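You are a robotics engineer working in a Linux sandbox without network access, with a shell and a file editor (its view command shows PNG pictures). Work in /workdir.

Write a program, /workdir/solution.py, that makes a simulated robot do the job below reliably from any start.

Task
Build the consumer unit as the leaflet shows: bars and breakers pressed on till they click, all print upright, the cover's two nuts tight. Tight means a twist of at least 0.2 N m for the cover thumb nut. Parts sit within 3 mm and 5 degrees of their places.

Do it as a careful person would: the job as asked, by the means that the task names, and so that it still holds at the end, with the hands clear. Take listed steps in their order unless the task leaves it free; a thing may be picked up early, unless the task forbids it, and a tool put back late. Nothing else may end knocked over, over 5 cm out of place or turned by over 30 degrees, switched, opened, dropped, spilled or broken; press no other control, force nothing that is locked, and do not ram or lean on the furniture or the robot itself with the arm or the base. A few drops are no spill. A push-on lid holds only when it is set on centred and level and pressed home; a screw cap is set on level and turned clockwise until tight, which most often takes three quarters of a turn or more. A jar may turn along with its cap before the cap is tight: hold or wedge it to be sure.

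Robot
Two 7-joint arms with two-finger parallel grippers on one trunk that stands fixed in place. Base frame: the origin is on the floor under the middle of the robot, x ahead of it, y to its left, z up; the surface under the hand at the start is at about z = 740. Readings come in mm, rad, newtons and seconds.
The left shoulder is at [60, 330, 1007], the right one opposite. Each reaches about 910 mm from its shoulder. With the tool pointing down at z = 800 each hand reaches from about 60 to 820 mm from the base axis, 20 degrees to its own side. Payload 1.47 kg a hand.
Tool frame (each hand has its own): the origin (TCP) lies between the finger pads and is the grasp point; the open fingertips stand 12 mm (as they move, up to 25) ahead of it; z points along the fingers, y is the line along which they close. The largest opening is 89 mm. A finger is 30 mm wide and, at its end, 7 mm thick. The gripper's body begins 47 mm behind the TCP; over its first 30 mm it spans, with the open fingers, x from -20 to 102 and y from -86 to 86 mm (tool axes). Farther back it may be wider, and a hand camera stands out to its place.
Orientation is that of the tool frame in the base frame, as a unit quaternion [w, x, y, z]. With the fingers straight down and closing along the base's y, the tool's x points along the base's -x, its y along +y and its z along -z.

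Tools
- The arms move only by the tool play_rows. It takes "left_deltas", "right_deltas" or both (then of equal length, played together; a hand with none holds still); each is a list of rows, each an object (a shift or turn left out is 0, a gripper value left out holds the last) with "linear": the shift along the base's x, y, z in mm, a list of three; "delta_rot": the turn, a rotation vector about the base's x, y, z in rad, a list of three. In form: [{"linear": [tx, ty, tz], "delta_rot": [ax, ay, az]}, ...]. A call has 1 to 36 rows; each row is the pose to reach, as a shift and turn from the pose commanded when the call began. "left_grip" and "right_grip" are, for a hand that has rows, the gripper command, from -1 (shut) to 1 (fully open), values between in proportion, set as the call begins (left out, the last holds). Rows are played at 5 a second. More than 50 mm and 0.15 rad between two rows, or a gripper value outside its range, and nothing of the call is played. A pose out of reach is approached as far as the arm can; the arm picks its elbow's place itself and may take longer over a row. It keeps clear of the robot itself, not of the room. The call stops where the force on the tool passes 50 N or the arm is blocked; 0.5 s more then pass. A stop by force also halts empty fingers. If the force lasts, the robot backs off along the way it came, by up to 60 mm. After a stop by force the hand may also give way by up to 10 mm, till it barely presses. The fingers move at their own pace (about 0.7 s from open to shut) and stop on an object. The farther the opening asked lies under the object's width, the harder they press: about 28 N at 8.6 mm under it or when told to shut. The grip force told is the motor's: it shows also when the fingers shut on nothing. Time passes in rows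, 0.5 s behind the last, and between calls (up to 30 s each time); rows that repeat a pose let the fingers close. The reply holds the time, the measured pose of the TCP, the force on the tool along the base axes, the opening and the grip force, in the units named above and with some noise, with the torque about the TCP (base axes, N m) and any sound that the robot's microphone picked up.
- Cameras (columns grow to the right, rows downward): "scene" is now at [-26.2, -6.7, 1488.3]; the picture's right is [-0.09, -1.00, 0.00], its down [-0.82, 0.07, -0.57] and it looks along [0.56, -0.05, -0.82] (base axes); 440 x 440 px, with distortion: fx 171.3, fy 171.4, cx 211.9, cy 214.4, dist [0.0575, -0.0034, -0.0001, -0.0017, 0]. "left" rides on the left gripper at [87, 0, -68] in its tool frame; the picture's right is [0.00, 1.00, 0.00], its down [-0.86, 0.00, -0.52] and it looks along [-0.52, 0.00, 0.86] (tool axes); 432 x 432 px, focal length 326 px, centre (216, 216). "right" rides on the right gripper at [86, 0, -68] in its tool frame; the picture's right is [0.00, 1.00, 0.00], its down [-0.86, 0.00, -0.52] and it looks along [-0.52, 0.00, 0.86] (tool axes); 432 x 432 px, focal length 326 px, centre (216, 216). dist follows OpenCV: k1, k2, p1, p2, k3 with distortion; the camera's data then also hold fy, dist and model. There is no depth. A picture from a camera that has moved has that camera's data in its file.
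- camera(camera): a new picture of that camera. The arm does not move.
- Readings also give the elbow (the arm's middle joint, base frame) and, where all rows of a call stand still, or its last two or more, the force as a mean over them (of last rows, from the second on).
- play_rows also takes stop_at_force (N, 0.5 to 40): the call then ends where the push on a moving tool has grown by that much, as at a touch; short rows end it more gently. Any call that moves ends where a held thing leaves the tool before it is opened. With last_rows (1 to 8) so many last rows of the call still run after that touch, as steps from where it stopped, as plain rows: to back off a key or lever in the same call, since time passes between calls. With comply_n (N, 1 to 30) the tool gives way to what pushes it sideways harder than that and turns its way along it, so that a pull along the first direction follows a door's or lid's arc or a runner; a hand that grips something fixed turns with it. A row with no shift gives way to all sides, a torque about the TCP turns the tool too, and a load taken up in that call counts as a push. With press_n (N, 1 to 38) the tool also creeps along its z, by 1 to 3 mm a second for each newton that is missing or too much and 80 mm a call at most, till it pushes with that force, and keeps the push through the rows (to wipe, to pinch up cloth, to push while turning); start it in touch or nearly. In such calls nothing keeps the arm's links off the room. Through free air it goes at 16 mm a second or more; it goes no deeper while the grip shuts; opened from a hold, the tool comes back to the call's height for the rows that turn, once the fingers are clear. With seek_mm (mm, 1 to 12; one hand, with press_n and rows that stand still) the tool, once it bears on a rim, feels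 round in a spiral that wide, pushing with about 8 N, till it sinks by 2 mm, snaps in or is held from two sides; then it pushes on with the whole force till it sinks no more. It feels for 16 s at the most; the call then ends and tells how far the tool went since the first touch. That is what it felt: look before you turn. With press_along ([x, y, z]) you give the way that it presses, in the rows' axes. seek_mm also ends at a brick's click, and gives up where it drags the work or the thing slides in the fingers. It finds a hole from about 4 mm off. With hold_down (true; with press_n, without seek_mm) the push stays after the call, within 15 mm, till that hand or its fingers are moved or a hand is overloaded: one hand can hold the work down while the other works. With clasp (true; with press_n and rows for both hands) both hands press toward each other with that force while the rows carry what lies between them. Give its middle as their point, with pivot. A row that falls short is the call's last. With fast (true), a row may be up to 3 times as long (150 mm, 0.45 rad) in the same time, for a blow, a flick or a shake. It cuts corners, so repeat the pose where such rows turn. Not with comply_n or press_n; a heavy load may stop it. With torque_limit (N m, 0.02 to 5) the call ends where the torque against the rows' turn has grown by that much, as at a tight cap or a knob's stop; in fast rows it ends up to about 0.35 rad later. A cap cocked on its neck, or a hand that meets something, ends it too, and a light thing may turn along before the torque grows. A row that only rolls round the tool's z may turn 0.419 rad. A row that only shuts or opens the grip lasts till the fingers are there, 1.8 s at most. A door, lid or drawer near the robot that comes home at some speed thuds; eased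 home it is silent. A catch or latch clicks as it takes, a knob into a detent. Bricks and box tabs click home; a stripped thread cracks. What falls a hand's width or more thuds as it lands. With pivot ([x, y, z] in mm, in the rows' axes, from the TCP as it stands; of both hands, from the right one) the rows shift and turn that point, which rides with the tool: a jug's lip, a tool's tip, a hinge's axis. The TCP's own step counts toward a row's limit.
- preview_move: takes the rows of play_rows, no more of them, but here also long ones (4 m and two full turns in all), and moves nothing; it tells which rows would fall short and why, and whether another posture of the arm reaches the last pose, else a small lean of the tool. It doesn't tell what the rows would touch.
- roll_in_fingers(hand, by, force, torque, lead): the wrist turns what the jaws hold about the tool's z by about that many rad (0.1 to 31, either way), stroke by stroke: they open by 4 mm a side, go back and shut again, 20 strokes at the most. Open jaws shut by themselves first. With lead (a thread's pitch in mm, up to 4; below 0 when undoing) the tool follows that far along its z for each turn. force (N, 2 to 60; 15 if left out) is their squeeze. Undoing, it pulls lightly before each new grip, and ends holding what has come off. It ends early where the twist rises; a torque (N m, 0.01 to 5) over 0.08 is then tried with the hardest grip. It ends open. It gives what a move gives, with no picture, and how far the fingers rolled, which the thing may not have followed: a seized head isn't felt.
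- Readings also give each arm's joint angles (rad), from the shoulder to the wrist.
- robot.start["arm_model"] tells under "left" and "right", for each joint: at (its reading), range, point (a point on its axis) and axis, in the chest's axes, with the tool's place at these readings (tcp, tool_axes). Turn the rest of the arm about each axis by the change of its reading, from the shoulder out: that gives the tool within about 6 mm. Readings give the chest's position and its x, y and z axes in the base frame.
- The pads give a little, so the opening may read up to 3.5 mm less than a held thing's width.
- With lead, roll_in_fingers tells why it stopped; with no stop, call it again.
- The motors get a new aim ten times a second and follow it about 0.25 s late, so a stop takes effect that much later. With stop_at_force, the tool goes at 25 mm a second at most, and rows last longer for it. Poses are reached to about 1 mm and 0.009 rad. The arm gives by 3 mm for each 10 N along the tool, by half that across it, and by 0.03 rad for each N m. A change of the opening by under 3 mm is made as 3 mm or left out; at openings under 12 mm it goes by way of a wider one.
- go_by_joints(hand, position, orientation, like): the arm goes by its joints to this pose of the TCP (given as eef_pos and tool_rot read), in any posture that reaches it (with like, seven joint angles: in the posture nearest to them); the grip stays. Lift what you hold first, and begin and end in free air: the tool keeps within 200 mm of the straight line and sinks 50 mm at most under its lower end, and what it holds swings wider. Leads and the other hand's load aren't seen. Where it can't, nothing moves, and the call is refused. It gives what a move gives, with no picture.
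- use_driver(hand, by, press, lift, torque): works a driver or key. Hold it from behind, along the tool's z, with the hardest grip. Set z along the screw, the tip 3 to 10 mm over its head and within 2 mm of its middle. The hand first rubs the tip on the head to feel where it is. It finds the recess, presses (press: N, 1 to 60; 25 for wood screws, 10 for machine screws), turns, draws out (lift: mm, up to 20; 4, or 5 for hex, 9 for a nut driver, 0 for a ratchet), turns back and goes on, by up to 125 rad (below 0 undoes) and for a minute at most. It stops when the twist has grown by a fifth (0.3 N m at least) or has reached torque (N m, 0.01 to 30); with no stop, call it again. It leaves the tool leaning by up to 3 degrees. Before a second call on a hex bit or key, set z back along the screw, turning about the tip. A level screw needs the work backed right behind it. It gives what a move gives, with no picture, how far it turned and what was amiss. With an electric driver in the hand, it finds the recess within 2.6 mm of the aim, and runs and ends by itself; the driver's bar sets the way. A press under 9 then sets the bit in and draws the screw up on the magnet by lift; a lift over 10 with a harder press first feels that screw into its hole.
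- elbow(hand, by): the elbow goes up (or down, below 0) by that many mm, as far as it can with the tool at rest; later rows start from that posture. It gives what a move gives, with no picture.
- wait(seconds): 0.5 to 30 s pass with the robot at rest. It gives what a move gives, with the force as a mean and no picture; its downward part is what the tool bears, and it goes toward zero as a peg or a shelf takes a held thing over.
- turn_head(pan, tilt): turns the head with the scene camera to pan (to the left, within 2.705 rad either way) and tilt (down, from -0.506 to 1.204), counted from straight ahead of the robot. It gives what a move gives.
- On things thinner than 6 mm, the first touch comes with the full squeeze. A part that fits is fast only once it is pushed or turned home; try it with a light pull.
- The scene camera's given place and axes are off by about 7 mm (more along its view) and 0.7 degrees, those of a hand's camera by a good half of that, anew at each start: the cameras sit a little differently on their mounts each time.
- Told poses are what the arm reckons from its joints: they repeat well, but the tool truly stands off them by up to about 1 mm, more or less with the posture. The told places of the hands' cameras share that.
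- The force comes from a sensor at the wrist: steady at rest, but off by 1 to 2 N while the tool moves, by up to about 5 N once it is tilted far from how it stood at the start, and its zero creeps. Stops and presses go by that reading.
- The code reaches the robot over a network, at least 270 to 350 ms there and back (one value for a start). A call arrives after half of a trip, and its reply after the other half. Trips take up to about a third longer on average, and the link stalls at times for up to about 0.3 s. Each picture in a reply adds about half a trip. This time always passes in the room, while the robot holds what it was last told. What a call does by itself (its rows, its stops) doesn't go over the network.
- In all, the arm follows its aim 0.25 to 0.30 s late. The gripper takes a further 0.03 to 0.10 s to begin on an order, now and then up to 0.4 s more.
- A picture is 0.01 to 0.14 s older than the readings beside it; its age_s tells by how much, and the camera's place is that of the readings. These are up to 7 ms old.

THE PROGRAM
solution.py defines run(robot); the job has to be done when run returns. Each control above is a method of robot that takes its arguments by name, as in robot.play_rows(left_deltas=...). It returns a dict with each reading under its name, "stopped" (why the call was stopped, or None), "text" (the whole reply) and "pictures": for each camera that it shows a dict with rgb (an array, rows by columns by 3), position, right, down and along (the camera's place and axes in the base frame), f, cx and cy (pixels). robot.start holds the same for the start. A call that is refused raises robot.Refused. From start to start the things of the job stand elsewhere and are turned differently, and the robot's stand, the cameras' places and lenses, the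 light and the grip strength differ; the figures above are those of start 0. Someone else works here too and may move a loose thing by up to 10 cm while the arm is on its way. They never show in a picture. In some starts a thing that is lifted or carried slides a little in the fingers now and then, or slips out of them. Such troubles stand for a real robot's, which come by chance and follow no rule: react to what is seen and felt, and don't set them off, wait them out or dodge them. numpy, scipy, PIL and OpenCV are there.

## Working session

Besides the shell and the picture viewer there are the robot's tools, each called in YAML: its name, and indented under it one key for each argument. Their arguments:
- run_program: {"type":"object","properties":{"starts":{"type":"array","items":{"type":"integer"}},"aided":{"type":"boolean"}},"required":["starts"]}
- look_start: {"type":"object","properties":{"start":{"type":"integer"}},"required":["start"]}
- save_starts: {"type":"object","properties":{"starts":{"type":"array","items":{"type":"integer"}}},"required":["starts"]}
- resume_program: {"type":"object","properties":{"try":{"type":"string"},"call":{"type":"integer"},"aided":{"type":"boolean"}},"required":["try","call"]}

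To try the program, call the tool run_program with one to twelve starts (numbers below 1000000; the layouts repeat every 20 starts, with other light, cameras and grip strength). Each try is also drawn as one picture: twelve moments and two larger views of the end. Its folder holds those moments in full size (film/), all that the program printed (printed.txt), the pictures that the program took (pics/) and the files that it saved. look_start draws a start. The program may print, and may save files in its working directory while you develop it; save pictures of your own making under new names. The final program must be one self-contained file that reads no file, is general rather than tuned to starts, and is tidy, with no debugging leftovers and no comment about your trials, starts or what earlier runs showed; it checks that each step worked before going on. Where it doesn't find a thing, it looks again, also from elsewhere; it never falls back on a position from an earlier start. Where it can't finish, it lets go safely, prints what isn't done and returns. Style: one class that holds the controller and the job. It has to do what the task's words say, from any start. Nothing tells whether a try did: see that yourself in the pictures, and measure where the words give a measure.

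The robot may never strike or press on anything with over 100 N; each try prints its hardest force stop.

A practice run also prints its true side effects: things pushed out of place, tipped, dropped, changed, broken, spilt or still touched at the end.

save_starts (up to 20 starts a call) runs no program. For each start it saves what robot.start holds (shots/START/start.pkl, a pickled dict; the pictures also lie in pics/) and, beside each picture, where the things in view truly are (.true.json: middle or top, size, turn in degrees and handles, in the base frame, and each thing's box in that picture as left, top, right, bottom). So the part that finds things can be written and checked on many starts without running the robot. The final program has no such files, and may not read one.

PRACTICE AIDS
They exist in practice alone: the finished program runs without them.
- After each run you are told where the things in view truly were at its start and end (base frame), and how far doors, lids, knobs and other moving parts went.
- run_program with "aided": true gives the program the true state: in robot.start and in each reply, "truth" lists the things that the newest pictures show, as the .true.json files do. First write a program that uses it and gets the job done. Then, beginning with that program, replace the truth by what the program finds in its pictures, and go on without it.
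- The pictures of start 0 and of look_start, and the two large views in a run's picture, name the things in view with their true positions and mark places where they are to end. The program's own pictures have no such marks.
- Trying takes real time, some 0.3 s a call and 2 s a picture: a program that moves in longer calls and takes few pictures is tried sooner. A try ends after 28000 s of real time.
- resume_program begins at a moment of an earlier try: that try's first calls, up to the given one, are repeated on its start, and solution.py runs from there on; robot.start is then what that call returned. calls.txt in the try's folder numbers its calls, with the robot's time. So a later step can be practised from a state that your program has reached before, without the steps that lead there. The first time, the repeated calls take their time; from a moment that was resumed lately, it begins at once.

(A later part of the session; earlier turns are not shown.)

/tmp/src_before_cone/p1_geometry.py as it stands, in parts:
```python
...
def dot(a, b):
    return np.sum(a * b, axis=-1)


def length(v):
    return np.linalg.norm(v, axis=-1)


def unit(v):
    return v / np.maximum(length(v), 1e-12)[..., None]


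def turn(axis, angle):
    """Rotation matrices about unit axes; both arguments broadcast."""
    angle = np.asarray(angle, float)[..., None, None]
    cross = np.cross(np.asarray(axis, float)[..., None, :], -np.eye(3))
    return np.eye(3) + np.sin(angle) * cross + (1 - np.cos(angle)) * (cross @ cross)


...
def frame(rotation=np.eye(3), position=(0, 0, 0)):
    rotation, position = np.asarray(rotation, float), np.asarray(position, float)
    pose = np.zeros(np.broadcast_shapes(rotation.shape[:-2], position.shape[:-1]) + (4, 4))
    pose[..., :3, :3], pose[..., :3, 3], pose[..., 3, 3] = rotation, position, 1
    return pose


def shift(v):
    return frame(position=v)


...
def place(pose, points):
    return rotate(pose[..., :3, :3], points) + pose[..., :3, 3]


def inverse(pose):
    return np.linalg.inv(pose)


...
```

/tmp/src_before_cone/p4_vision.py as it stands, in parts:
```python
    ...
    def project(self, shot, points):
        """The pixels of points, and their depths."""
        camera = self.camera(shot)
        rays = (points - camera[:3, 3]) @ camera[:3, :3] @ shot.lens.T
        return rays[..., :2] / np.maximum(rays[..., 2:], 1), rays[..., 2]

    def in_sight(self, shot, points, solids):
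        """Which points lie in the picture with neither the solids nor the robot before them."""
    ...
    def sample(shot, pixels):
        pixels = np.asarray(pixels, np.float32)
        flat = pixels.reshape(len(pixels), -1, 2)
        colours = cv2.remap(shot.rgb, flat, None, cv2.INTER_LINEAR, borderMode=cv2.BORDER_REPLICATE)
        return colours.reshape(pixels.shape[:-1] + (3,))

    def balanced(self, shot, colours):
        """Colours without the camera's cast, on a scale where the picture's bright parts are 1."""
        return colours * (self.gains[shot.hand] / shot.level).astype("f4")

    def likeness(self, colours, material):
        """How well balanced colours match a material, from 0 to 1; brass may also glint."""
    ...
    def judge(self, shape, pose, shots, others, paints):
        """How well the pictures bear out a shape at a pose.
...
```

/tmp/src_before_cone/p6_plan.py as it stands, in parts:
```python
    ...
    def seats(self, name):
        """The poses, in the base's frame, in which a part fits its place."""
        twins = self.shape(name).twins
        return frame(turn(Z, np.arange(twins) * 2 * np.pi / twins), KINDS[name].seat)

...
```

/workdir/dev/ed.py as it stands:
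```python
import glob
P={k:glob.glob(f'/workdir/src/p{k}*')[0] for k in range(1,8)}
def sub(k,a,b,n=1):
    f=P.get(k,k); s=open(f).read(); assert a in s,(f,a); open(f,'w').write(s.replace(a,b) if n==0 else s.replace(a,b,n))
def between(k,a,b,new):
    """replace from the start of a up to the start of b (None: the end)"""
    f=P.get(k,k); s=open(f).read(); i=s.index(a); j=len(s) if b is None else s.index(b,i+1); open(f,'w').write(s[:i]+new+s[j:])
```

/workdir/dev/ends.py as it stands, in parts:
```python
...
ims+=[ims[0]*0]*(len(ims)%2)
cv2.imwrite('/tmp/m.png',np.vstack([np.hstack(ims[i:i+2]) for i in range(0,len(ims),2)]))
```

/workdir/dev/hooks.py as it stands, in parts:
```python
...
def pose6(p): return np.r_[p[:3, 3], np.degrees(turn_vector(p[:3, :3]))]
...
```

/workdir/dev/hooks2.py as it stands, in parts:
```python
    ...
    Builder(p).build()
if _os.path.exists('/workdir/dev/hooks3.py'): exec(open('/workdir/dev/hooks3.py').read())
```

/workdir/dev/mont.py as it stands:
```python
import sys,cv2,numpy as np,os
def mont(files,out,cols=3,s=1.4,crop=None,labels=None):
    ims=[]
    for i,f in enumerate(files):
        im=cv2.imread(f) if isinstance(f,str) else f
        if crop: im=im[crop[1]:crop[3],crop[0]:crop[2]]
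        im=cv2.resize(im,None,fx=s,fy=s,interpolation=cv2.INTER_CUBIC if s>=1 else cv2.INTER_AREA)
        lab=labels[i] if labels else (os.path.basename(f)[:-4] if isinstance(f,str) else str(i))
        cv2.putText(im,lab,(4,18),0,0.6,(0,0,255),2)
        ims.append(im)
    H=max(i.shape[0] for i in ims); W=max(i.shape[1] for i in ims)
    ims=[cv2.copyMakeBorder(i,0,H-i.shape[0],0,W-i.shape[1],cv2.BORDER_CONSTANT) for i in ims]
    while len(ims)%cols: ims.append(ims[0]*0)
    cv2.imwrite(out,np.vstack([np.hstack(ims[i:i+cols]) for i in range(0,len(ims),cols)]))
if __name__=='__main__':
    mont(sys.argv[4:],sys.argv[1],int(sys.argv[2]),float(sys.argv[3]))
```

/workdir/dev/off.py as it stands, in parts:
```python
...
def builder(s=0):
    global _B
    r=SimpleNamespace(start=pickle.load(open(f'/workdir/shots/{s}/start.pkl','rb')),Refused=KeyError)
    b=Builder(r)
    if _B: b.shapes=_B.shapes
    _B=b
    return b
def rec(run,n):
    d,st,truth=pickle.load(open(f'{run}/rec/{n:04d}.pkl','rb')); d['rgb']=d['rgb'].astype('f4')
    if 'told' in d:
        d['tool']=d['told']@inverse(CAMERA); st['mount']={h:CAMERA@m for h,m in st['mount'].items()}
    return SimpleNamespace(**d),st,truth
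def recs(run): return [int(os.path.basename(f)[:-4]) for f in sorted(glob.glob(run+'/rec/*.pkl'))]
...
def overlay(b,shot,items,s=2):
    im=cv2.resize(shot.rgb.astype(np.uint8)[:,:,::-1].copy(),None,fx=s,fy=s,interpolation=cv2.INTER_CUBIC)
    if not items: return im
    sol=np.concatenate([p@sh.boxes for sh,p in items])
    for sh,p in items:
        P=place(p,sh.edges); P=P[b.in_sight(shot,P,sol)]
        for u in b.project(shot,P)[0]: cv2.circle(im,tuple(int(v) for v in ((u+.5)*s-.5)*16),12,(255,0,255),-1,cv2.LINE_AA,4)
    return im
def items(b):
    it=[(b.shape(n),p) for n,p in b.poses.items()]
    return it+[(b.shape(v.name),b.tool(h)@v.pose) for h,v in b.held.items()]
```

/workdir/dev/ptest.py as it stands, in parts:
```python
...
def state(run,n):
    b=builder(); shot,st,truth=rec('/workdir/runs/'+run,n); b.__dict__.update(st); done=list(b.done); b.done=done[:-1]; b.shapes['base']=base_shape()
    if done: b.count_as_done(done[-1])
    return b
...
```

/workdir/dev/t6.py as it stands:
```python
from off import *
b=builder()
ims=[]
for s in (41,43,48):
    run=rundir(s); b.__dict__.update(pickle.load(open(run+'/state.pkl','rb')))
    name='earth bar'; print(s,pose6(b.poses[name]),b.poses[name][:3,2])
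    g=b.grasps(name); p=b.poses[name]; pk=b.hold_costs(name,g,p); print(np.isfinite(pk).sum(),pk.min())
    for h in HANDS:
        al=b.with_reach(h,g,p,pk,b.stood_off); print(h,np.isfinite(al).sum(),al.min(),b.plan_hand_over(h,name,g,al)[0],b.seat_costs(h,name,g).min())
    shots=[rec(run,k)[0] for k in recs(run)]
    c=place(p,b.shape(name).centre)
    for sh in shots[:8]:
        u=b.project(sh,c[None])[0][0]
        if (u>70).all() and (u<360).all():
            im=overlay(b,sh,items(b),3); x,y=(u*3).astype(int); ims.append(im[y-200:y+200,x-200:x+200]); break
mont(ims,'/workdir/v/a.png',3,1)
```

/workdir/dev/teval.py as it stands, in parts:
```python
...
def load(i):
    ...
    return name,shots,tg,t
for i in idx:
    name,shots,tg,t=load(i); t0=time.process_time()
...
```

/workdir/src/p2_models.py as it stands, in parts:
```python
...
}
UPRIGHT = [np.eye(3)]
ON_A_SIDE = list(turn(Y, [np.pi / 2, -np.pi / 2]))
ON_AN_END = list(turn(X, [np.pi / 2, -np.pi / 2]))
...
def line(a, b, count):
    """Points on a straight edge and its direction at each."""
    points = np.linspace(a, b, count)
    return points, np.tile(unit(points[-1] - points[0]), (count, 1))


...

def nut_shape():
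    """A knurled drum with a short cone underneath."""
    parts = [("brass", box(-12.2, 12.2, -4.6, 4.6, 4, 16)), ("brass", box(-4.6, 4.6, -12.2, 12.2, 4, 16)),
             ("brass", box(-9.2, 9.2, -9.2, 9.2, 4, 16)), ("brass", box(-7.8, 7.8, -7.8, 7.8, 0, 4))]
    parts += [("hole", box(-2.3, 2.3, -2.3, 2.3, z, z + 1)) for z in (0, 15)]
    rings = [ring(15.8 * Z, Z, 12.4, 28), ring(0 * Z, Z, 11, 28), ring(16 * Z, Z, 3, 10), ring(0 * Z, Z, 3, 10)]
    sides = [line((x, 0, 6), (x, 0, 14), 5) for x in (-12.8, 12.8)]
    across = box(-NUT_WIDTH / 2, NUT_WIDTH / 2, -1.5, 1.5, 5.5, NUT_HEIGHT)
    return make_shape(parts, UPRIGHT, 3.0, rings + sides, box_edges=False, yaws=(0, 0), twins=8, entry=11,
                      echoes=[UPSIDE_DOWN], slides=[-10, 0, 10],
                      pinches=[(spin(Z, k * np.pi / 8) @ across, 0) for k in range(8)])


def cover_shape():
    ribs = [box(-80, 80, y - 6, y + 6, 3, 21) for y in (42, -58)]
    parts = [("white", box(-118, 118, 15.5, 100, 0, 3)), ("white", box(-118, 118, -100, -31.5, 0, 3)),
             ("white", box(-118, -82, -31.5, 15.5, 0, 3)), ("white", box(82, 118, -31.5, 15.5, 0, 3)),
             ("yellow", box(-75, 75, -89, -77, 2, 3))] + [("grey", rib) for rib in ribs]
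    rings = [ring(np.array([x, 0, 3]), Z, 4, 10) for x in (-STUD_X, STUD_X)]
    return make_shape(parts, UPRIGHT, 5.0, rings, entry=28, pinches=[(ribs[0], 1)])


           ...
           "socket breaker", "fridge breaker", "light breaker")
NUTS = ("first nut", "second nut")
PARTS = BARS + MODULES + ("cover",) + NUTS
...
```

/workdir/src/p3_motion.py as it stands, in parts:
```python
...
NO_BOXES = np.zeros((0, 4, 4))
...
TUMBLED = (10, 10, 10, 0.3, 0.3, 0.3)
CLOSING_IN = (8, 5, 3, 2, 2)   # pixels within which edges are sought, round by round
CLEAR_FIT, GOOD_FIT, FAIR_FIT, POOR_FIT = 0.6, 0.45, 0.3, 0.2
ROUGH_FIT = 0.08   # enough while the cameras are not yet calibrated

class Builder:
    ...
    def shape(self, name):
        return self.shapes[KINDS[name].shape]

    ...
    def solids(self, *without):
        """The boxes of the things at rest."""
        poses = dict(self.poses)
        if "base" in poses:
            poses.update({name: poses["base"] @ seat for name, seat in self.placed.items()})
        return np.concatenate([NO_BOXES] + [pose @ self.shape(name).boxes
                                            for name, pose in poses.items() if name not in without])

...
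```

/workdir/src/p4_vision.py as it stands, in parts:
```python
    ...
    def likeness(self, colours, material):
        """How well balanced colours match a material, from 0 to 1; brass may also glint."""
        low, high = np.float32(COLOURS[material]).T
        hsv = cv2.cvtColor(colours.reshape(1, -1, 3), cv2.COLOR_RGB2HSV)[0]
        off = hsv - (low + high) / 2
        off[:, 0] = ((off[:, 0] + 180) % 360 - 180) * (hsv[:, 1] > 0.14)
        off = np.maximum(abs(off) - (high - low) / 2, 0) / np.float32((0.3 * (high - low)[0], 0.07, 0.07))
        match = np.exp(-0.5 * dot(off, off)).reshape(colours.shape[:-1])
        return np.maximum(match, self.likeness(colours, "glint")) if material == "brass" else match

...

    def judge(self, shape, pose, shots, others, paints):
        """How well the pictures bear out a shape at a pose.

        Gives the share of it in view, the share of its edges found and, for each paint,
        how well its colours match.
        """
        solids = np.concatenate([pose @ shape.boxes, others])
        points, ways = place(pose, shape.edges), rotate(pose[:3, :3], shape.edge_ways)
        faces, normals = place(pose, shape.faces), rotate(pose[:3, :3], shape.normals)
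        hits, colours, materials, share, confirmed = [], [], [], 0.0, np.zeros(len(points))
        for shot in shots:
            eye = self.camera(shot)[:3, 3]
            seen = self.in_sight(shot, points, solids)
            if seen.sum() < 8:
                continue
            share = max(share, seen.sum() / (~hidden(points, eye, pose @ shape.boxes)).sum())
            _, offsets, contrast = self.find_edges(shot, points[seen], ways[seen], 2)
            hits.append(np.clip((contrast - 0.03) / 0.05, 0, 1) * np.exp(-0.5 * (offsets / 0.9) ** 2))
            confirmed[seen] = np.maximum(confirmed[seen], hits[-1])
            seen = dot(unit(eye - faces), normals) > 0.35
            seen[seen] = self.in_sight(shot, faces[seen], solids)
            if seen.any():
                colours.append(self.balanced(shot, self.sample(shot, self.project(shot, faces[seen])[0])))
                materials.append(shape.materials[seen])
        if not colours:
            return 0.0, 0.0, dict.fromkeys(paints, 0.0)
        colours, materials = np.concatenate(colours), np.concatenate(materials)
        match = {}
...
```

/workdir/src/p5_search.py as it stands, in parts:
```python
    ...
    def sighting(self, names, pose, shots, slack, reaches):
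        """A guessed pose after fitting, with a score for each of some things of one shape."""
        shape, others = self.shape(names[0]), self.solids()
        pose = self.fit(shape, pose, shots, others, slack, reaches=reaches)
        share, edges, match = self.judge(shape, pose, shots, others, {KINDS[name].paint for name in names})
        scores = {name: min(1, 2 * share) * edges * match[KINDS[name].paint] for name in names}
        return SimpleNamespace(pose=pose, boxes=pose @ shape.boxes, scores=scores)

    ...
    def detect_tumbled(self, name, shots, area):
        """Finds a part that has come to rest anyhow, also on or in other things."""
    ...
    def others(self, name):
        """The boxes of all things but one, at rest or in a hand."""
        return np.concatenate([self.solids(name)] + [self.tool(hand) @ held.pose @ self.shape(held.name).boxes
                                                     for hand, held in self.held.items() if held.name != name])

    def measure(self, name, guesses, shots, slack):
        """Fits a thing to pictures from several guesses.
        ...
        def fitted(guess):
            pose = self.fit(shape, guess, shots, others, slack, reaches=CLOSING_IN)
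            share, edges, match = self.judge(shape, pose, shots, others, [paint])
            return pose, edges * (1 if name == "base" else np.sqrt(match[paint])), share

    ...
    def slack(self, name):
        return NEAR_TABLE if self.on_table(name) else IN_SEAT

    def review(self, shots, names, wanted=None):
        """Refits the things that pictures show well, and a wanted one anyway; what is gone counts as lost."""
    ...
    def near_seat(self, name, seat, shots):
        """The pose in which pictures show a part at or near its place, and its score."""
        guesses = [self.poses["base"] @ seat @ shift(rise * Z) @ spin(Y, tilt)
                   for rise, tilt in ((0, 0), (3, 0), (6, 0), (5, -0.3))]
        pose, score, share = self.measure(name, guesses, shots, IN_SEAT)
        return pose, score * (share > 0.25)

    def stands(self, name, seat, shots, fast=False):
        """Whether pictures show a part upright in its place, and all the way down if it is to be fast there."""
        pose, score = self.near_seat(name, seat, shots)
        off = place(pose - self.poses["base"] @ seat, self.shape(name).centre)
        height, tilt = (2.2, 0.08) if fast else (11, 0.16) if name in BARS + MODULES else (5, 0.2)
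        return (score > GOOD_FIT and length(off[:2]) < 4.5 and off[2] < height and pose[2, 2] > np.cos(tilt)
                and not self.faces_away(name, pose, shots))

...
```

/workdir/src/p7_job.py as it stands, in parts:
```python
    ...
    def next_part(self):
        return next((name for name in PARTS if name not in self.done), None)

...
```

```bash
cd /workdir/dev; cat > /tmp/t7.py <<'E'
import sys; sys.path.insert(0,'/workdir/dev')
from ptest import *
src=open('/tmp/src_before_cone/p2_models.py').read(); exec(src[src.index('def nut_shape'):src.index('def cover_shape')].replace('nut_shape','old_nut'))
models={'old':old_nut(),'new':nut_shape()}
runs=[r for r in sorted(glob.glob('/workdir/runs/03[01]_*')+glob.glob('/workdir/runs/02[57]_*')) if os.path.isdir(r+'/rec') and recs(r) and recs(r)[0]<10][int(os.environ['H'])::2]
from collections import Counter
C=Counter(); S={'old':[],'new':[]}; W={'old':[],'new':[]}
b=builder()
for run in runs:
    for n in recs(run)[16:]:
        shot,st,truth=rec(run,n)
        if not st.get('calibrated') or 'base' not in st['poses']: continue
        for name in NUTS:
            if name in st['poses']:
                b.mount=st['mount']; c=st['poses'][name][:3,3]; u,d=b.project(shot,c)
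                if d>330 or d<20 or (u<20).any() or (u>412).any(): continue
                if not any('nut' in t['name'] and length(t['centre'][:2]-c[:2])<6 and t['tilt']<3 for t in truth): continue
                for k,sh in models.items():
                    b=state(run.split('/')[-1],n); b.shapes['nut']=sh; wanted=b.next_part()==name and d<200
                    sc=b.measure(name,[b.poses[name]],[shot],b.slack(name))[1]
                    b.review([shot],[name],name if wanted else None)
                    r='lost' if name not in b.poses else 'flip' if b.poses[name][2,2]<0 else 'ok'; C[k,wanted,r]+=1
                    if wanted: W[k].append(sc)
                    if r!='ok': print(run[-12:],n,k,wanted,r,'d %.0f sc %.2f'%(d,sc))
            if name in st['placed']:
                for k,sh in models.items():
                    b=state(run.split('/')[-1],n); b.shapes['nut']=sh; seat=b.placed[name] if isinstance(b.placed,dict) else b.seats(name)[0]
                    b.review([shot],['base'])
                    p,sc=b.near_seat(name,seat,[shot]); ok=b.stands(name,seat,[shot]); S[k].append(sc); C[k,'stands',bool(ok)]+=1
                    if not ok: print(run[-12:],n,k,'not standing',round(sc,2),pose6(inverse(b.poses['base']@seat)@p))
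print(sorted(C.items(),key=str))
for k in S: print(k,'seat',np.percentile(S[k],[0,10,50]),'wanted',np.percentile(W[k],[0,10,50]))
E
(H=0 python /tmp/t7.py > /tmp/h1.txt 2>&1 &); H=1 timeout 560 python /tmp/t7.py > /tmp/h2.txt 2>&1; sleep 8; cat /tmp/h1.txt /tmp/h2.txt
```

```text
030_start153 1095 new not standing 0.19 [ 1.03  0.25 -4.44  1.66 -3.26  0.19]
031_start167 1105 new False lost d 203 sc 0.22
[(('new', 'stands', False), 1), (('new', 'stands', True), 32), (('new', False, 'ok'), 249), (('new', np.False_, 'lost'), 1), (('new', np.True_, 'ok'), 29), (('old', 'stands', True), 33), (('old', False, 'ok'), 250), (('old', np.True_, 'ok'), 29)]
old seat [0.5  0.69 0.74] wanted [0.52 0.56 0.73]
new seat [0.19 0.75 0.78] wanted [0.59 0.68 0.75]
[(('new', 'stands', True), 32), (('new', False, 'ok'), 258), (('new', np.True_, 'ok'), 38), (('old', 'stands', True), 32), (('old', False, 'ok'), 258), (('old', np.True_, 'ok'), 38)]
old seat [0.61 0.67 0.75] wanted [0.53 0.61 0.7 ]
new seat [0.7  0.75 0.79] wanted [0.61 0.63 0.73]
```

```bash
cd /workdir/dev; cat > /tmp/t8.py <<'E'
import sys; sys.path.insert(0,'/workdir/dev')
from ptest import *
src=open('/tmp/src_before_cone/p2_models.py').read(); exec(src[src.index('def nut_shape'):src.index('def cover_shape')].replace('nut_shape','old_nut'))
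models={'old':old_nut(),'new':nut_shape()}; rows=[]
for run,n in (('030_start153',1095),('031_start167',1105)):
    ims=[]
    for k,sh in models.items():
        b=state(run,n); b.shapes['nut']=sh; shot,st,truth=rec('/workdir/runs/'+run,n)
        if b.placed: name=next(iter(b.placed))
        if run[-3:]=='153': b.review([shot],['base']); p,s=b.near_seat(name,b.placed[name],[shot])
        else: name='second nut'; p,s,_=b.measure(name,[b.poses[name]],[shot],b.slack(name))
        print(k,name,s,place(p,8*Z),b.judge(sh,p,[shot],b.others(name),[None]),[t['centre'] for t in truth if 'nut' in t['name']])
        u=b.project(shot,place(p,8*Z))[0]*4
        for it in ([],[(sh,p)])[k=='new':]:
            im=overlay(b,shot,it,4); x,y=int(u[0]),int(u[1]); im=cv2.copyMakeBorder(im,200,200,200,200,0)
            ims.append(im[y:y+400,x:x+400])
    rows.append(np.hstack(ims))
cv2.imwrite('/tmp/m.png',np.vstack(rows))
E
python /tmp/t8.py
```

```text
old second nut 0.5003751298396656 [ 706.6  -210.11  803.96] (np.float64(0.9322033898305084), np.float64(0.5367951409941802), {None: np.float32(0.86890894)}) [[681.0, -9.0, 805.0], [708.0, -210.0, 806.0]]
new second nut 0.1876456744859882 [ 706.25 -208.9   806.22] (np.float64(1.0), np.float64(0.6026635800638971), {None: np.float32(0.09694541)}) [[681.0, -9.0, 805.0], [708.0, -210.0, 806.0]]
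old second nut 0.3337617707324084 [ 586.55 -114.59  813.81] (np.float64(0.9264705882352942), np.float64(0.40115223013998896), {None: np.float32(0.69223696)}) [[596.0, -113.0, 805.0], [410.0, -179.0, 810.0]]
new second nut 0.22220405449050612 [ 585.49 -113.94  812.78] (np.float64(0.9180327868852459), np.float64(0.27741231280544965), {None: np.float32(0.6415824)}) [[596.0, -113.0, 805.0], [410.0, -179.0, 810.0]]
```

View /tmp/m.png

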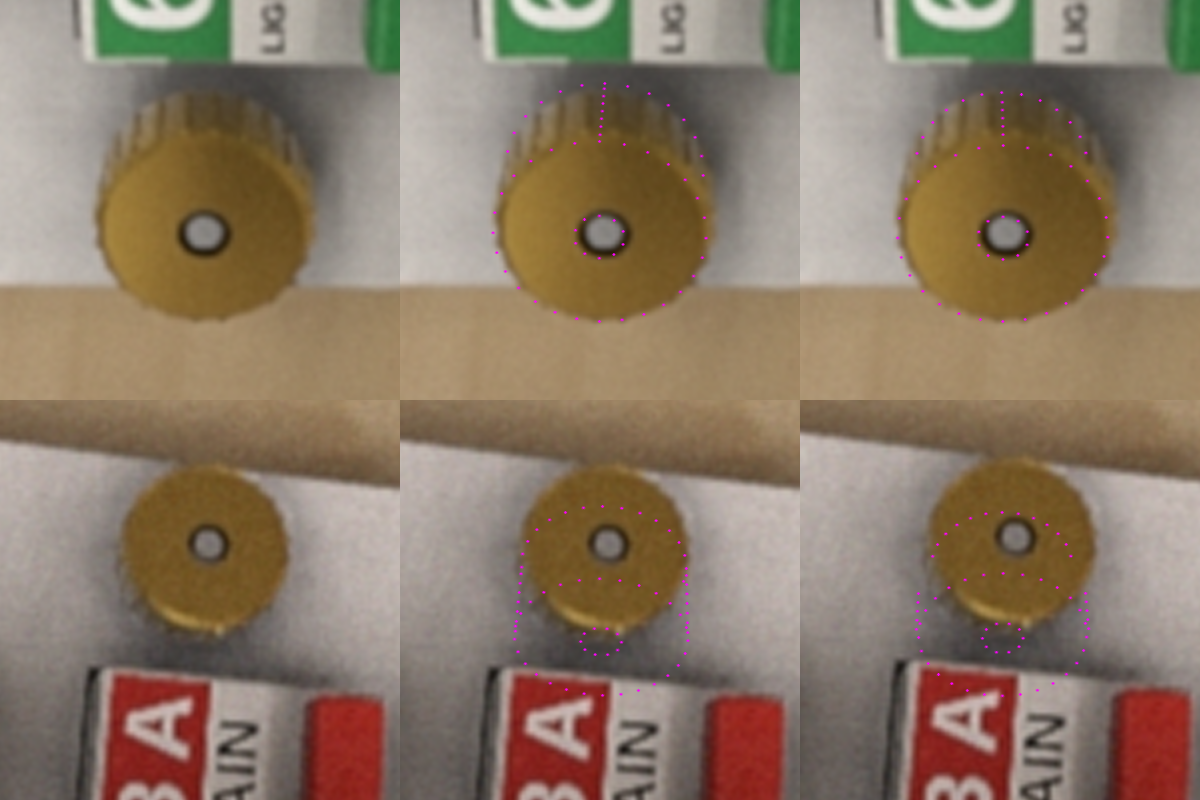

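```bash
cd /workdir/dev; cat > /tmp/e.py <<'E'
import sys; sys.path.insert(0,'/workdir/dev')
from ed import *
sub(2,'''UPRIGHT = [np.eye(3)]''','''OTHER_LOOKS = {"brass": "glint", "hole": "white"}   # a nut may mirror a lamp, and its hole may show the stud
UPRIGHT = [np.eye(3)]''')
sub(4,'from 0 to 1; brass may also glint."""','from 0 to 1."""')
sub(4,'''np.maximum(match, self.likeness(colours, "glint")) if material == "brass" else match''','''np.maximum(match, self.likeness(colours, OTHER_LOOKS[material])) if material in OTHER_LOOKS else match''')
E
python /tmp/e.py; python /tmp/t8.py; (H=0 python /tmp/t6.py > /tmp/h1.txt 2>&1 &); H=1 python /tmp/t6.py > /tmp/h2.txt 2>&1; sleep 8; cat /tmp/h1.txt /tmp/h2.txt | cut -d'|' -f2 | tr -d '[]' | awk '{m=($3<$4)?$3:$4; printf "%s/%s ", m, $6}'
```

```text
old second nut 0.5003751298396656 [ 706.6  -210.11  803.96] (np.float64(0.9322033898305084), np.float64(0.5367951409941802), {None: np.float32(0.86890894)}) [[681.0, -9.0, 805.0], [708.0, -210.0, 806.0]]
new second nut 0.5933877381743965 [ 706.25 -208.9   806.22] (np.float64(1.0), np.float64(0.6026635800638971), {None: np.float32(0.9694541)}) [[681.0, -9.0, 805.0], [708.0, -210.0, 806.0]]
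old second nut 0.33798152606769977 [ 586.55 -114.59  813.81] (np.float64(0.9264705882352942), np.float64(0.40115223013998896), {None: np.float32(0.7098515)}) [[596.0, -113.0, 805.0], [410.0, -179.0, 810.0]]
new second nut 0.22220405449050612 [ 585.49 -113.94  812.78] (np.float64(0.9180327868852459), np.float64(0.27741231280544965), {None: np.float32(0.6415824)}) [[596.0, -113.0, 805.0], [410.0, -179.0, 810.0]]
0.69/0.21 0.81/0.25 0.85/0.25 0.85/0.14 0.85/0.38 0.83/0.23 0.83/0.16 0.81/0.23 0.79/0.29 0.81/0.21 0.8/0.23 0.84/0.31 0.84/0.28 0.81/0.11 0.78/0.33 0.79/0.20 0.7/0.39 0.82/0.16 0.76/0.20 0.82/0.27 0.77/0.40 0.51/0.18 0.65/0.36 0.76/0.25 0.83/0.18 0.73/0.35 0.82/0.10 0.73/0.28 0.67/0.25 0.78/0.28 0.82/0.24 0.81/0.34 0.57/0.12 0.78/0.17 0.76/0.20 0.82/0.12 0.84/0.18 0.79/0.23 0.81/0.25 0.71/0.19 0.81/0.29 0.81/0.22 0.83/0.20 0.83/0.37 0.82/0.23 0.78/0.24 0.83/0.43 0.84/0.37 0.83/0.31 0.82/0.15 0.72/0.19 0.82/0.27 0.8/0.15 0.79/0.35 0.81/0.38 
```

```bash
cd /workdir/dev; python - <<'E'
import pickle
c=pickle.load(open('tcases.pkl','rb')); print([(i,x[0][-12:],x[4] and (x[4]['centre'],x[4]['tilt'])) for i,x in enumerate(c) if 'nut' in x[1]])
E
N=$(python -c "
import pickle
print(*[i for i,x in enumerate(pickle.load(open('tcases.pkl','rb'))) if 'nut' in x[1]])"); (ALL=1 HALF=1 python teval.py $N > /tmp/h1.txt 2>&1 &) ; ALL=1 HALF=2 python teval.py $N > /tmp/h2.txt 2>&1; sleep 20; cat /tmp/h1.txt /tmp/h2.txt
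```

```text
[(21, '025_start99', None), (36, '028_start122', ([541.0, -303.0, 748.0], 0)), (38, '028_start122', ([516.0, -37.0, 810.0], 90)), (46, '028_start125', ([590.0, -182.0, 805.0], 0)), (49, '028_start126', ([522.0, -130.0, 805.0], 0)), (56, '028_start130', ([464.0, -222.0, 805.0], 180)), (57, '028_start130', None), (58, '028_start130', ([464.0, -222.0, 805.0], 180)), (59, '028_start130', None), (60, '028_start130', ([579.0, -309.0, 748.0], 0))]
21 BAD second nut truth None found (array([770., 668., 754.]), np.float64(0.62))
38 BAD second nut err 75.8 tilt 82/90 score 0.58
49 ok  first nut err 0.6 tilt 6/0 score 0.81
57 ok  first nut truth None found None
59 BAD first nut truth None found (array([622., 478., 755.]), np.float64(0.48))
good 2 bad 3 cpu each 10.2
36 BAD first nut err 5.4 tilt 90/0 score 0.75
46 ok  first nut err 1.9 tilt 7/0 score 0.80
56 BAD first nut err 86.5 tilt 78/180 score 0.54
58 BAD first nut err 86.7 tilt 74/180 score 0.58
60 BAD first nut err 200.4 tilt 91/0 score 0.65
good 1 bad 4 cpu each 10.6
```

```bash
cd /workdir/dev; cat > /tmp/e.py <<'E'
import sys; sys.path.insert(0,'/workdir/dev')
from ed import *
sub(2,'''OTHER_LOOKS = {"brass": "glint", "hole": "white"}   # a nut may mirror a lamp, and its hole may show the stud
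''','')
sub(4,'from 0 to 1."""','from 0 to 1; brass may also glint."""')
sub(4,'''np.maximum(match, self.likeness(colours, OTHER_LOOKS[material])) if material in OTHER_LOOKS else match''','''np.maximum(match, self.likeness(colours, "glint")) if material == "brass" else match''')
sub(4,'def judge(self, shape, pose, shots, others, paints):','def judge(self, shape, pose, shots, others, paints, skip=""):')
sub(4,'''how well its colours match.
''','''how well its colours match, without those of a material to skip.
''')
sub(4,'seen = dot(unit(eye - faces), normals) > 0.35','seen = (dot(unit(eye - faces), normals) > 0.35) & (shape.materials != skip)')
sub(5,'share, edges, match = self.judge(shape, pose, shots, others, [paint])','share, edges, match = self.judge(shape, pose, shots, others, [paint], "hole")   # it may show the stud')
E
python /tmp/e.py; python /tmp/t8.py; N="21 36 38 46 49 56 57 58 59 60"; (ALL=1 HALF=1 python teval.py $N > /tmp/h1.txt 2>&1 &) ; ALL=1 HALF=2 python teval.py $N > /tmp/h2.txt 2>&1; sleep 10; cat /tmp/h1.txt /tmp/h2.txt
cat > /tmp/t9.py <<'E'
import sys; sys.path.insert(0,'/workdir/dev')
from off import *
cases=pickle.load(open('tcases.pkl','rb')); b=builder(); rows=[]
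for i in (36,38,56,60):
    run,name,ns,tg,t,was=cases[i]; ims=[]; print(i,len(ns),tg)
    for n in ns[:3]:
        shot,st,truth=rec('/workdir/runs/'+run,n); b.mount=st['mount']; u,d=b.project(shot,np.array(t['centre'])); s=260*d/326/110
        M=np.array([[s,0,130-s*u[0]],[0,s,130-s*u[1]]]); ims.append(cv2.warpAffine(shot.rgb.astype(np.uint8)[:,:,::-1].copy(),M,(260,260),flags=cv2.INTER_CUBIC))
    rows.append(np.hstack(ims))
cv2.imwrite('/tmp/m.png',np.vstack([np.hstack(rows[:2]),np.hstack(rows[2:])]))
E
python /tmp/t9.py
```

```text
old second nut 0.5003751298396656 [ 706.6  -210.11  803.96] (np.float64(0.9322033898305084), np.float64(0.5367951409941802), {None: np.float32(0.86890894)}) [[681.0, -9.0, 805.0], [708.0, -210.0, 806.0]]
new second nut 0.5842547562837129 [ 706.25 -208.9   806.22] (np.float64(1.0), np.float64(0.6026635800638971), {None: np.float32(0.09694541)}) [[681.0, -9.0, 805.0], [708.0, -210.0, 806.0]]
old second nut 0.2883447115041525 [ 586.55 -114.59  813.81] (np.float64(0.9264705882352942), np.float64(0.40115223013998896), {None: np.float32(0.69223696)}) [[596.0, -113.0, 805.0], [410.0, -179.0, 810.0]]
new second nut 0.17798286559769735 [ 585.49 -113.94  812.78] (np.float64(0.9180327868852459), np.float64(0.27741231280544965), {None: np.float32(0.6415824)}) [[596.0, -113.0, 805.0], [410.0, -179.0, 810.0]]
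21 BAD second nut truth None found (array([770., 668., 754.]), np.float64(0.62))
38 BAD second nut err 75.8 tilt 82/90 score 0.58
49 ok  first nut err 0.6 tilt 6/0 score 0.81
57 ok  first nut truth None found None
59 BAD first nut truth None found (array([622., 478., 755.]), np.float64(0.48))
good 2 bad 3 cpu each 10.2
36 BAD first nut err 5.4 tilt 90/0 score 0.75
46 ok  first nut err 1.9 tilt 7/0 score 0.80
56 BAD first nut err 86.5 tilt 78/180 score 0.54
58 BAD first nut err 86.7 tilt 74/180 score 0.58
60 BAD first nut err 200.4 tilt 91/0 score 0.65
good 1 bad 4 cpu each 10.2
36 3 [ 540.6  -303.38  739.55]
38 3 [502.79 -42.37 739.55]
56 3 [ 461.52 -222.35  739.7 ]
60 3 [ 571.88 -288.99  739.7 ]
```

View /tmp/m.png

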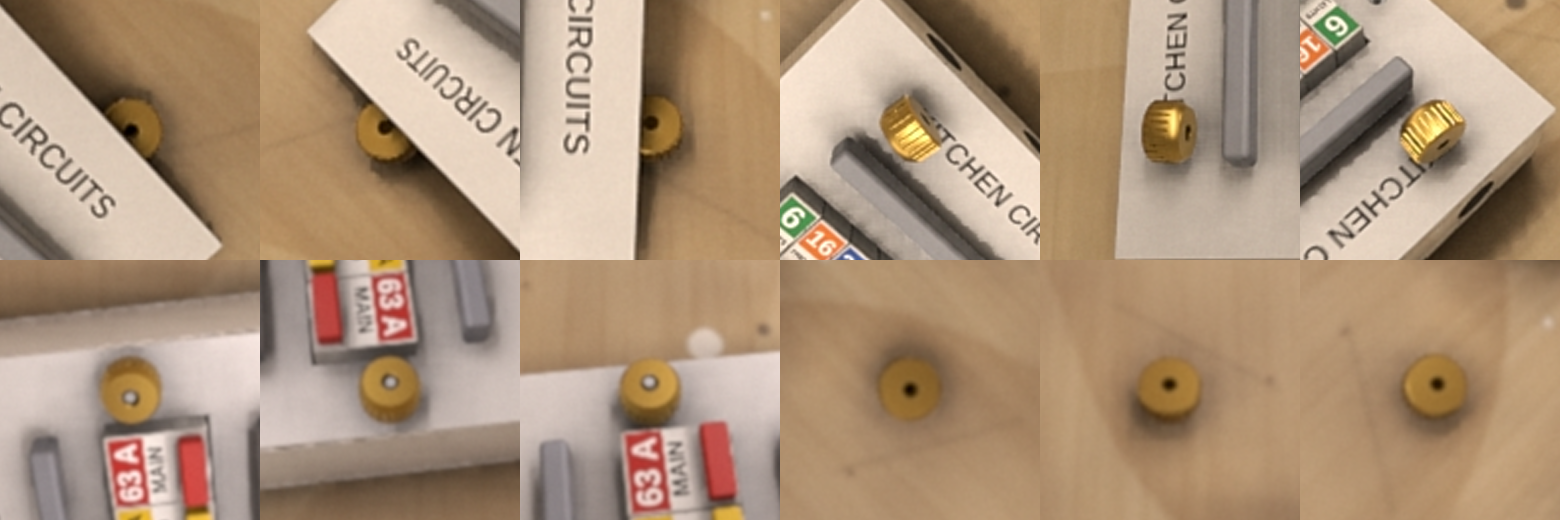

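```bash
cd /workdir/dev; cat > /tmp/t10.py <<'E'
import sys; sys.path.insert(0,'/workdir/dev'); sys.argv=sys.argv[:1]
src=open('teval.py').read(); exec(src[:src.index('for i in idx:')])
rows=[]
def crops(shots,p,name):
    ims=[]
    for shot in shots[:3]:
        u,d=b.project(shot,place(p,8*Z)); im=overlay(b,shot,[(b.shape(name),p)],4); im=cv2.copyMakeBorder(im,400,400,400,400,0); x,y=(np.clip(u*4,-250,1970)+400).astype(int); ims.append(im[y-120:y+120,x-120:x+120])
    return ims
for i in (21,36,38,56,59,60):
    name,shots,tg,t=load(i); b.detect_tumbled(name,shots,(tg[:2]-190,tg[:2]+190)); p=b.poses.pop(name,None); sh=b.shape(name)
    ims=[np.zeros((240,240,3),np.uint8)]*6
    if p is not None: print(i,'found',place(p,8*Z),b.judge(sh,p,shots,b.solids(),[None])); ims[:3]=crops(shots,p,name)
    if t:
        rest={0:np.eye(3),90:ON_AN_END[0],180:turn(X,np.pi)}[t['tilt']]
        S=[b.sighting([name],frame(turn(Z,y)@rest,t['centre'])@shift(-8*Z),shots,TUMBLED,CLOSING_IN) for y in np.arange(16)*np.pi/8]
        s=max(S,key=lambda s:s.scores[name]); print('   true',place(s.pose,8*Z),b.judge(sh,s.pose,shots,b.solids(),[None])); ims[3:]=crops(shots,s.pose,name)
    rows.append(np.hstack(ims))
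cv2.imwrite('/tmp/m.png',np.vstack(rows))
E
python /tmp/t10.py
```

```text
21 found [769.73 667.71 754.19] (np.float64(0.7192982456140351), np.float64(0.6490839827621511), {None: np.float32(0.9621783)})
36 found [ 544.91 -302.78  751.75] (np.float64(1.0), np.float64(0.7947919930498364), {None: np.float32(0.94284487)})
   true [ 541.32 -302.49  746.88] (np.float64(1.0), np.float64(0.6268925391085056), {None: np.float32(0.84858835)})
38 found [552.64 -63.93 749.32] (np.float64(0.9076923076923077), np.float64(0.6377789767376074), {None: np.float32(0.9140548)})
   true [516.14 -36.63 809.75] (np.float64(1.0), np.float64(0.8149775156905722), {None: np.float32(0.9927411)})
56 found [ 386.58 -184.58  814.09] (np.float64(0.7368421052631579), np.float64(0.7407528806936402), {None: np.float32(0.7291287)})
   true [ 463.77 -221.73  804.99] (np.float64(1.0), np.float64(0.7666045881349423), {None: np.float32(0.099999994)})
59 found [621.52 478.21 755.42] (np.float64(0.8596491228070176), np.float64(0.7024826211475917), {None: np.float32(0.6850162)})
60 found [ 560.42 -116.76  801.32] (np.float64(1.0), np.float64(0.7671838893679996), {None: np.float32(0.84908515)})
   true [ 578.28 -307.2   749.36] (np.float64(1.0), np.float64(0.7244434590502018), {None: np.float32(0.9999987)})
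```

View /tmp/m.png

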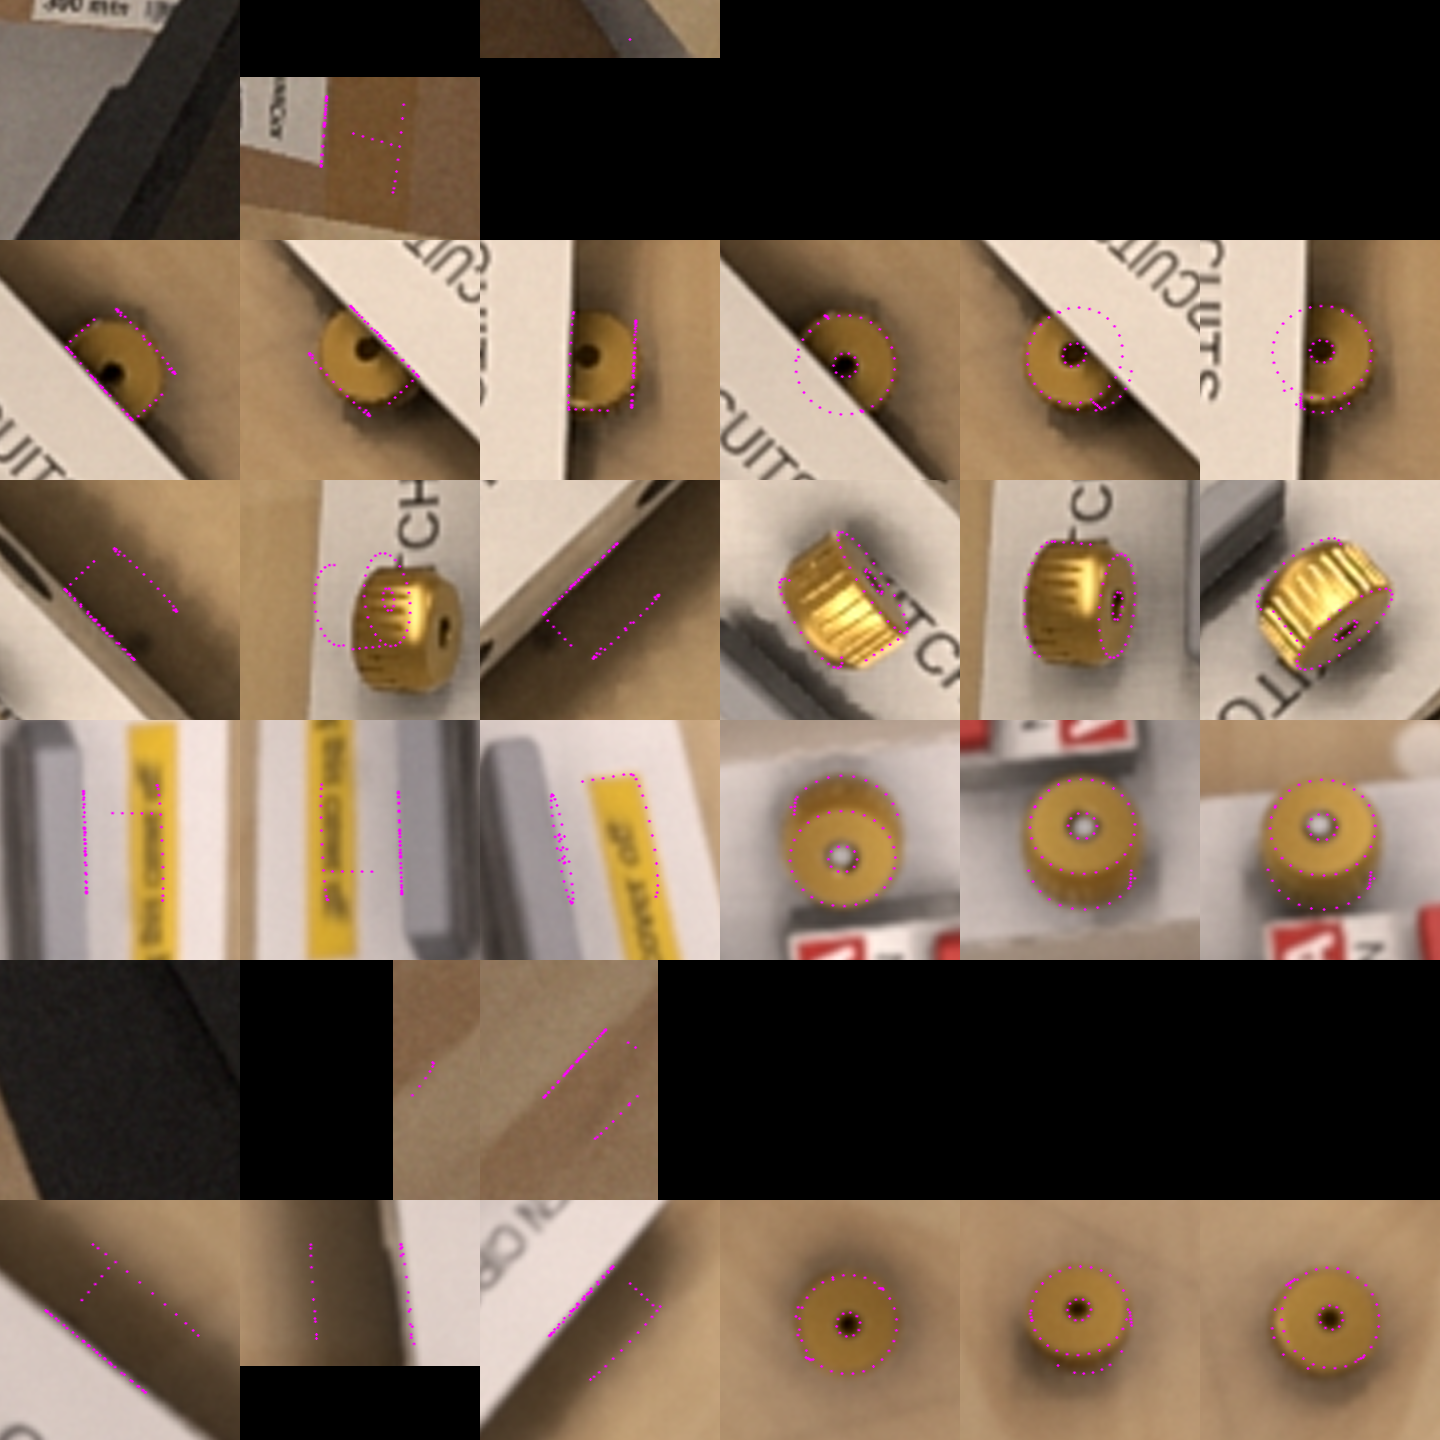

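```bash
cd /workdir/dev; cat tcases.py; cat > /tmp/t11.py <<'E'
import sys; sys.path.insert(0,'/workdir/dev')
from off import *
import matplotlib; matplotlib.use('Agg'); import matplotlib.pyplot as plt
E
python /tmp/t11.py 2>&1 | tail -1; cat > /tmp/t11.py <<'E'
import sys; sys.path.insert(0,'/workdir/dev')
from off import *
b=builder(); cases=pickle.load(open('/tmp/nutcases.pkl','rb')); sh=b.shapes['nut']; A=[]; W=[]
for run,n,c,tilt,d in cases:
    shot,st,truth=rec(run,n); b.mount=st['mount']; b.gains=st['gains']
    if b.in_sight(shot,c[None]+14*Z,NO_BOXES)[0]:
        u=b.project(shot,c)[0]; r=326/d*8; P=u+r*np.array([[np.cos(a),np.sin(a)] for a in np.arange(12)*np.pi/6])
        A.append(cv2.cvtColor(b.balanced(shot,b.sample(shot,P))[None],cv2.COLOR_RGB2HSV)[0])
    B=st['poses']['base']; P=place(B,np.array([(x,s*y,0) for x in range(-100,101,20) for y in (104,109,116) for s in (-1,1)],float))
    P=P[b.in_sight(shot,P,np.concatenate([p@b.shape(k).boxes for k,p in st['poses'].items()]))]
    if len(P): W.append(cv2.cvtColor(b.balanced(shot,b.sample(shot,b.project(shot,P)[0]))[None],cv2.COLOR_RGB2HSV)[0])
ims=[]
for k in (1,0):
  im=np.full((600,600,3),255,np.uint8)
  for D,col in ((np.concatenate(W),(200,80,0)),(np.concatenate(A),(0,0,220))):
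    for h,s,v in D: cv2.circle(im,(int((s if k else (h-20)/50)*600),int(600-v/1.5*600)),1,col,-1)
  for t in range(1,10): cv2.line(im,(t*60,0),(t*60,600),(160,160,160)); cv2.putText(im,'%.1f'%(t/10) if k else str(20+5*t),(t*60+2,595),0,0.4,0)
  for t in range(1,15): cv2.line(im,(0,600-t*40),(600,600-t*40),(160,160,160)); cv2.putText(im,'%.1f'%(t/10),(2,598-t*40),0,0.4,0)
  ims.append(im)
cv2.imwrite('/tmp/m.png',np.hstack(ims))
E
python /tmp/t11.py
```

```text
"""collects the looks at dropped parts: (run, name, shots, state, truth centre, tilt)"""
from off import *
import re
FR={'busbar':'busbar','earth bar':'earth terminal','neutral bar':'neutral','main switch':'main','earth leakage module':'leakage','cover':'unit cover','first nut':'nut','second nut':'nut'}
cases=[]
for run in sorted(glob.glob('/workdir/runs/02[1-9]*')+glob.glob('/workdir/runs/0[3-9]*')):
    if not os.path.exists(run+'/log.txt'): continue
    L=open(run+'/log.txt').read().split('\n'); cur=None; seen=set()
    for l in L:
        if l.startswith(' -- look_for'): cur=[l[13:].strip(),[]]
        elif l.startswith((' --','==')): cur=None
        elif cur and (m:=re.match(r'  #(\d+) shot',l)): cur[1].append(int(m[1]))
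        elif cur and l.startswith('    tumbled') and cur[1]:
            name=cur[0]; fr=FR.get(name,name.split()[0])
            R=[rec(run,n) for n in cur[1]]; st=R[-1][1]
            ts=[t for r in R for t in r[2] if fr in t['name'] and ('nut' in t['name'])==(name in NUTS)]
            b=builder(); b.__dict__.update(st)
            cams=[b.camera(r[0]) for r in R]; tg=np.mean([c[:3,3]+c[:3,2]*(b.table-c[2,3])/c[2,2] for c in cams],0)
            ts=[t for t in ts if length(np.array(t['centre'][:2])-tg[:2])<170 and t['centre'][2]>700]
            if name=='second nut' and 'base' in b.poses: ts=[t for t in ts if length(np.array(t['centre'][:2])-place(b.poses['base'],KINDS['first nut'].seat)[:2])>5]
            t=min(ts,key=lambda t:length(np.array(t['centre'][:2])-tg[:2]),default=None)
            key=(name,tuple(np.round(np.array(t['centre'])/6)) if t else None)
            if sum(k==key for k,_ in seen)<2:
                seen.add((key,cur[1][0])); cases.append((os.path.basename(run),name,cur[1],tg,t,'NOT' not in l))
                print(len(cases)-1,cases[-1][:3],t and (np.round(place(inverse(b.poses['base']),t['centre'])).tolist(),t['tilt']),cases[-1][-1])
pickle.dump(cases,open('tcases.pkl','wb'))
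ModuleNotFoundError: No module named 'matplotlib'
```

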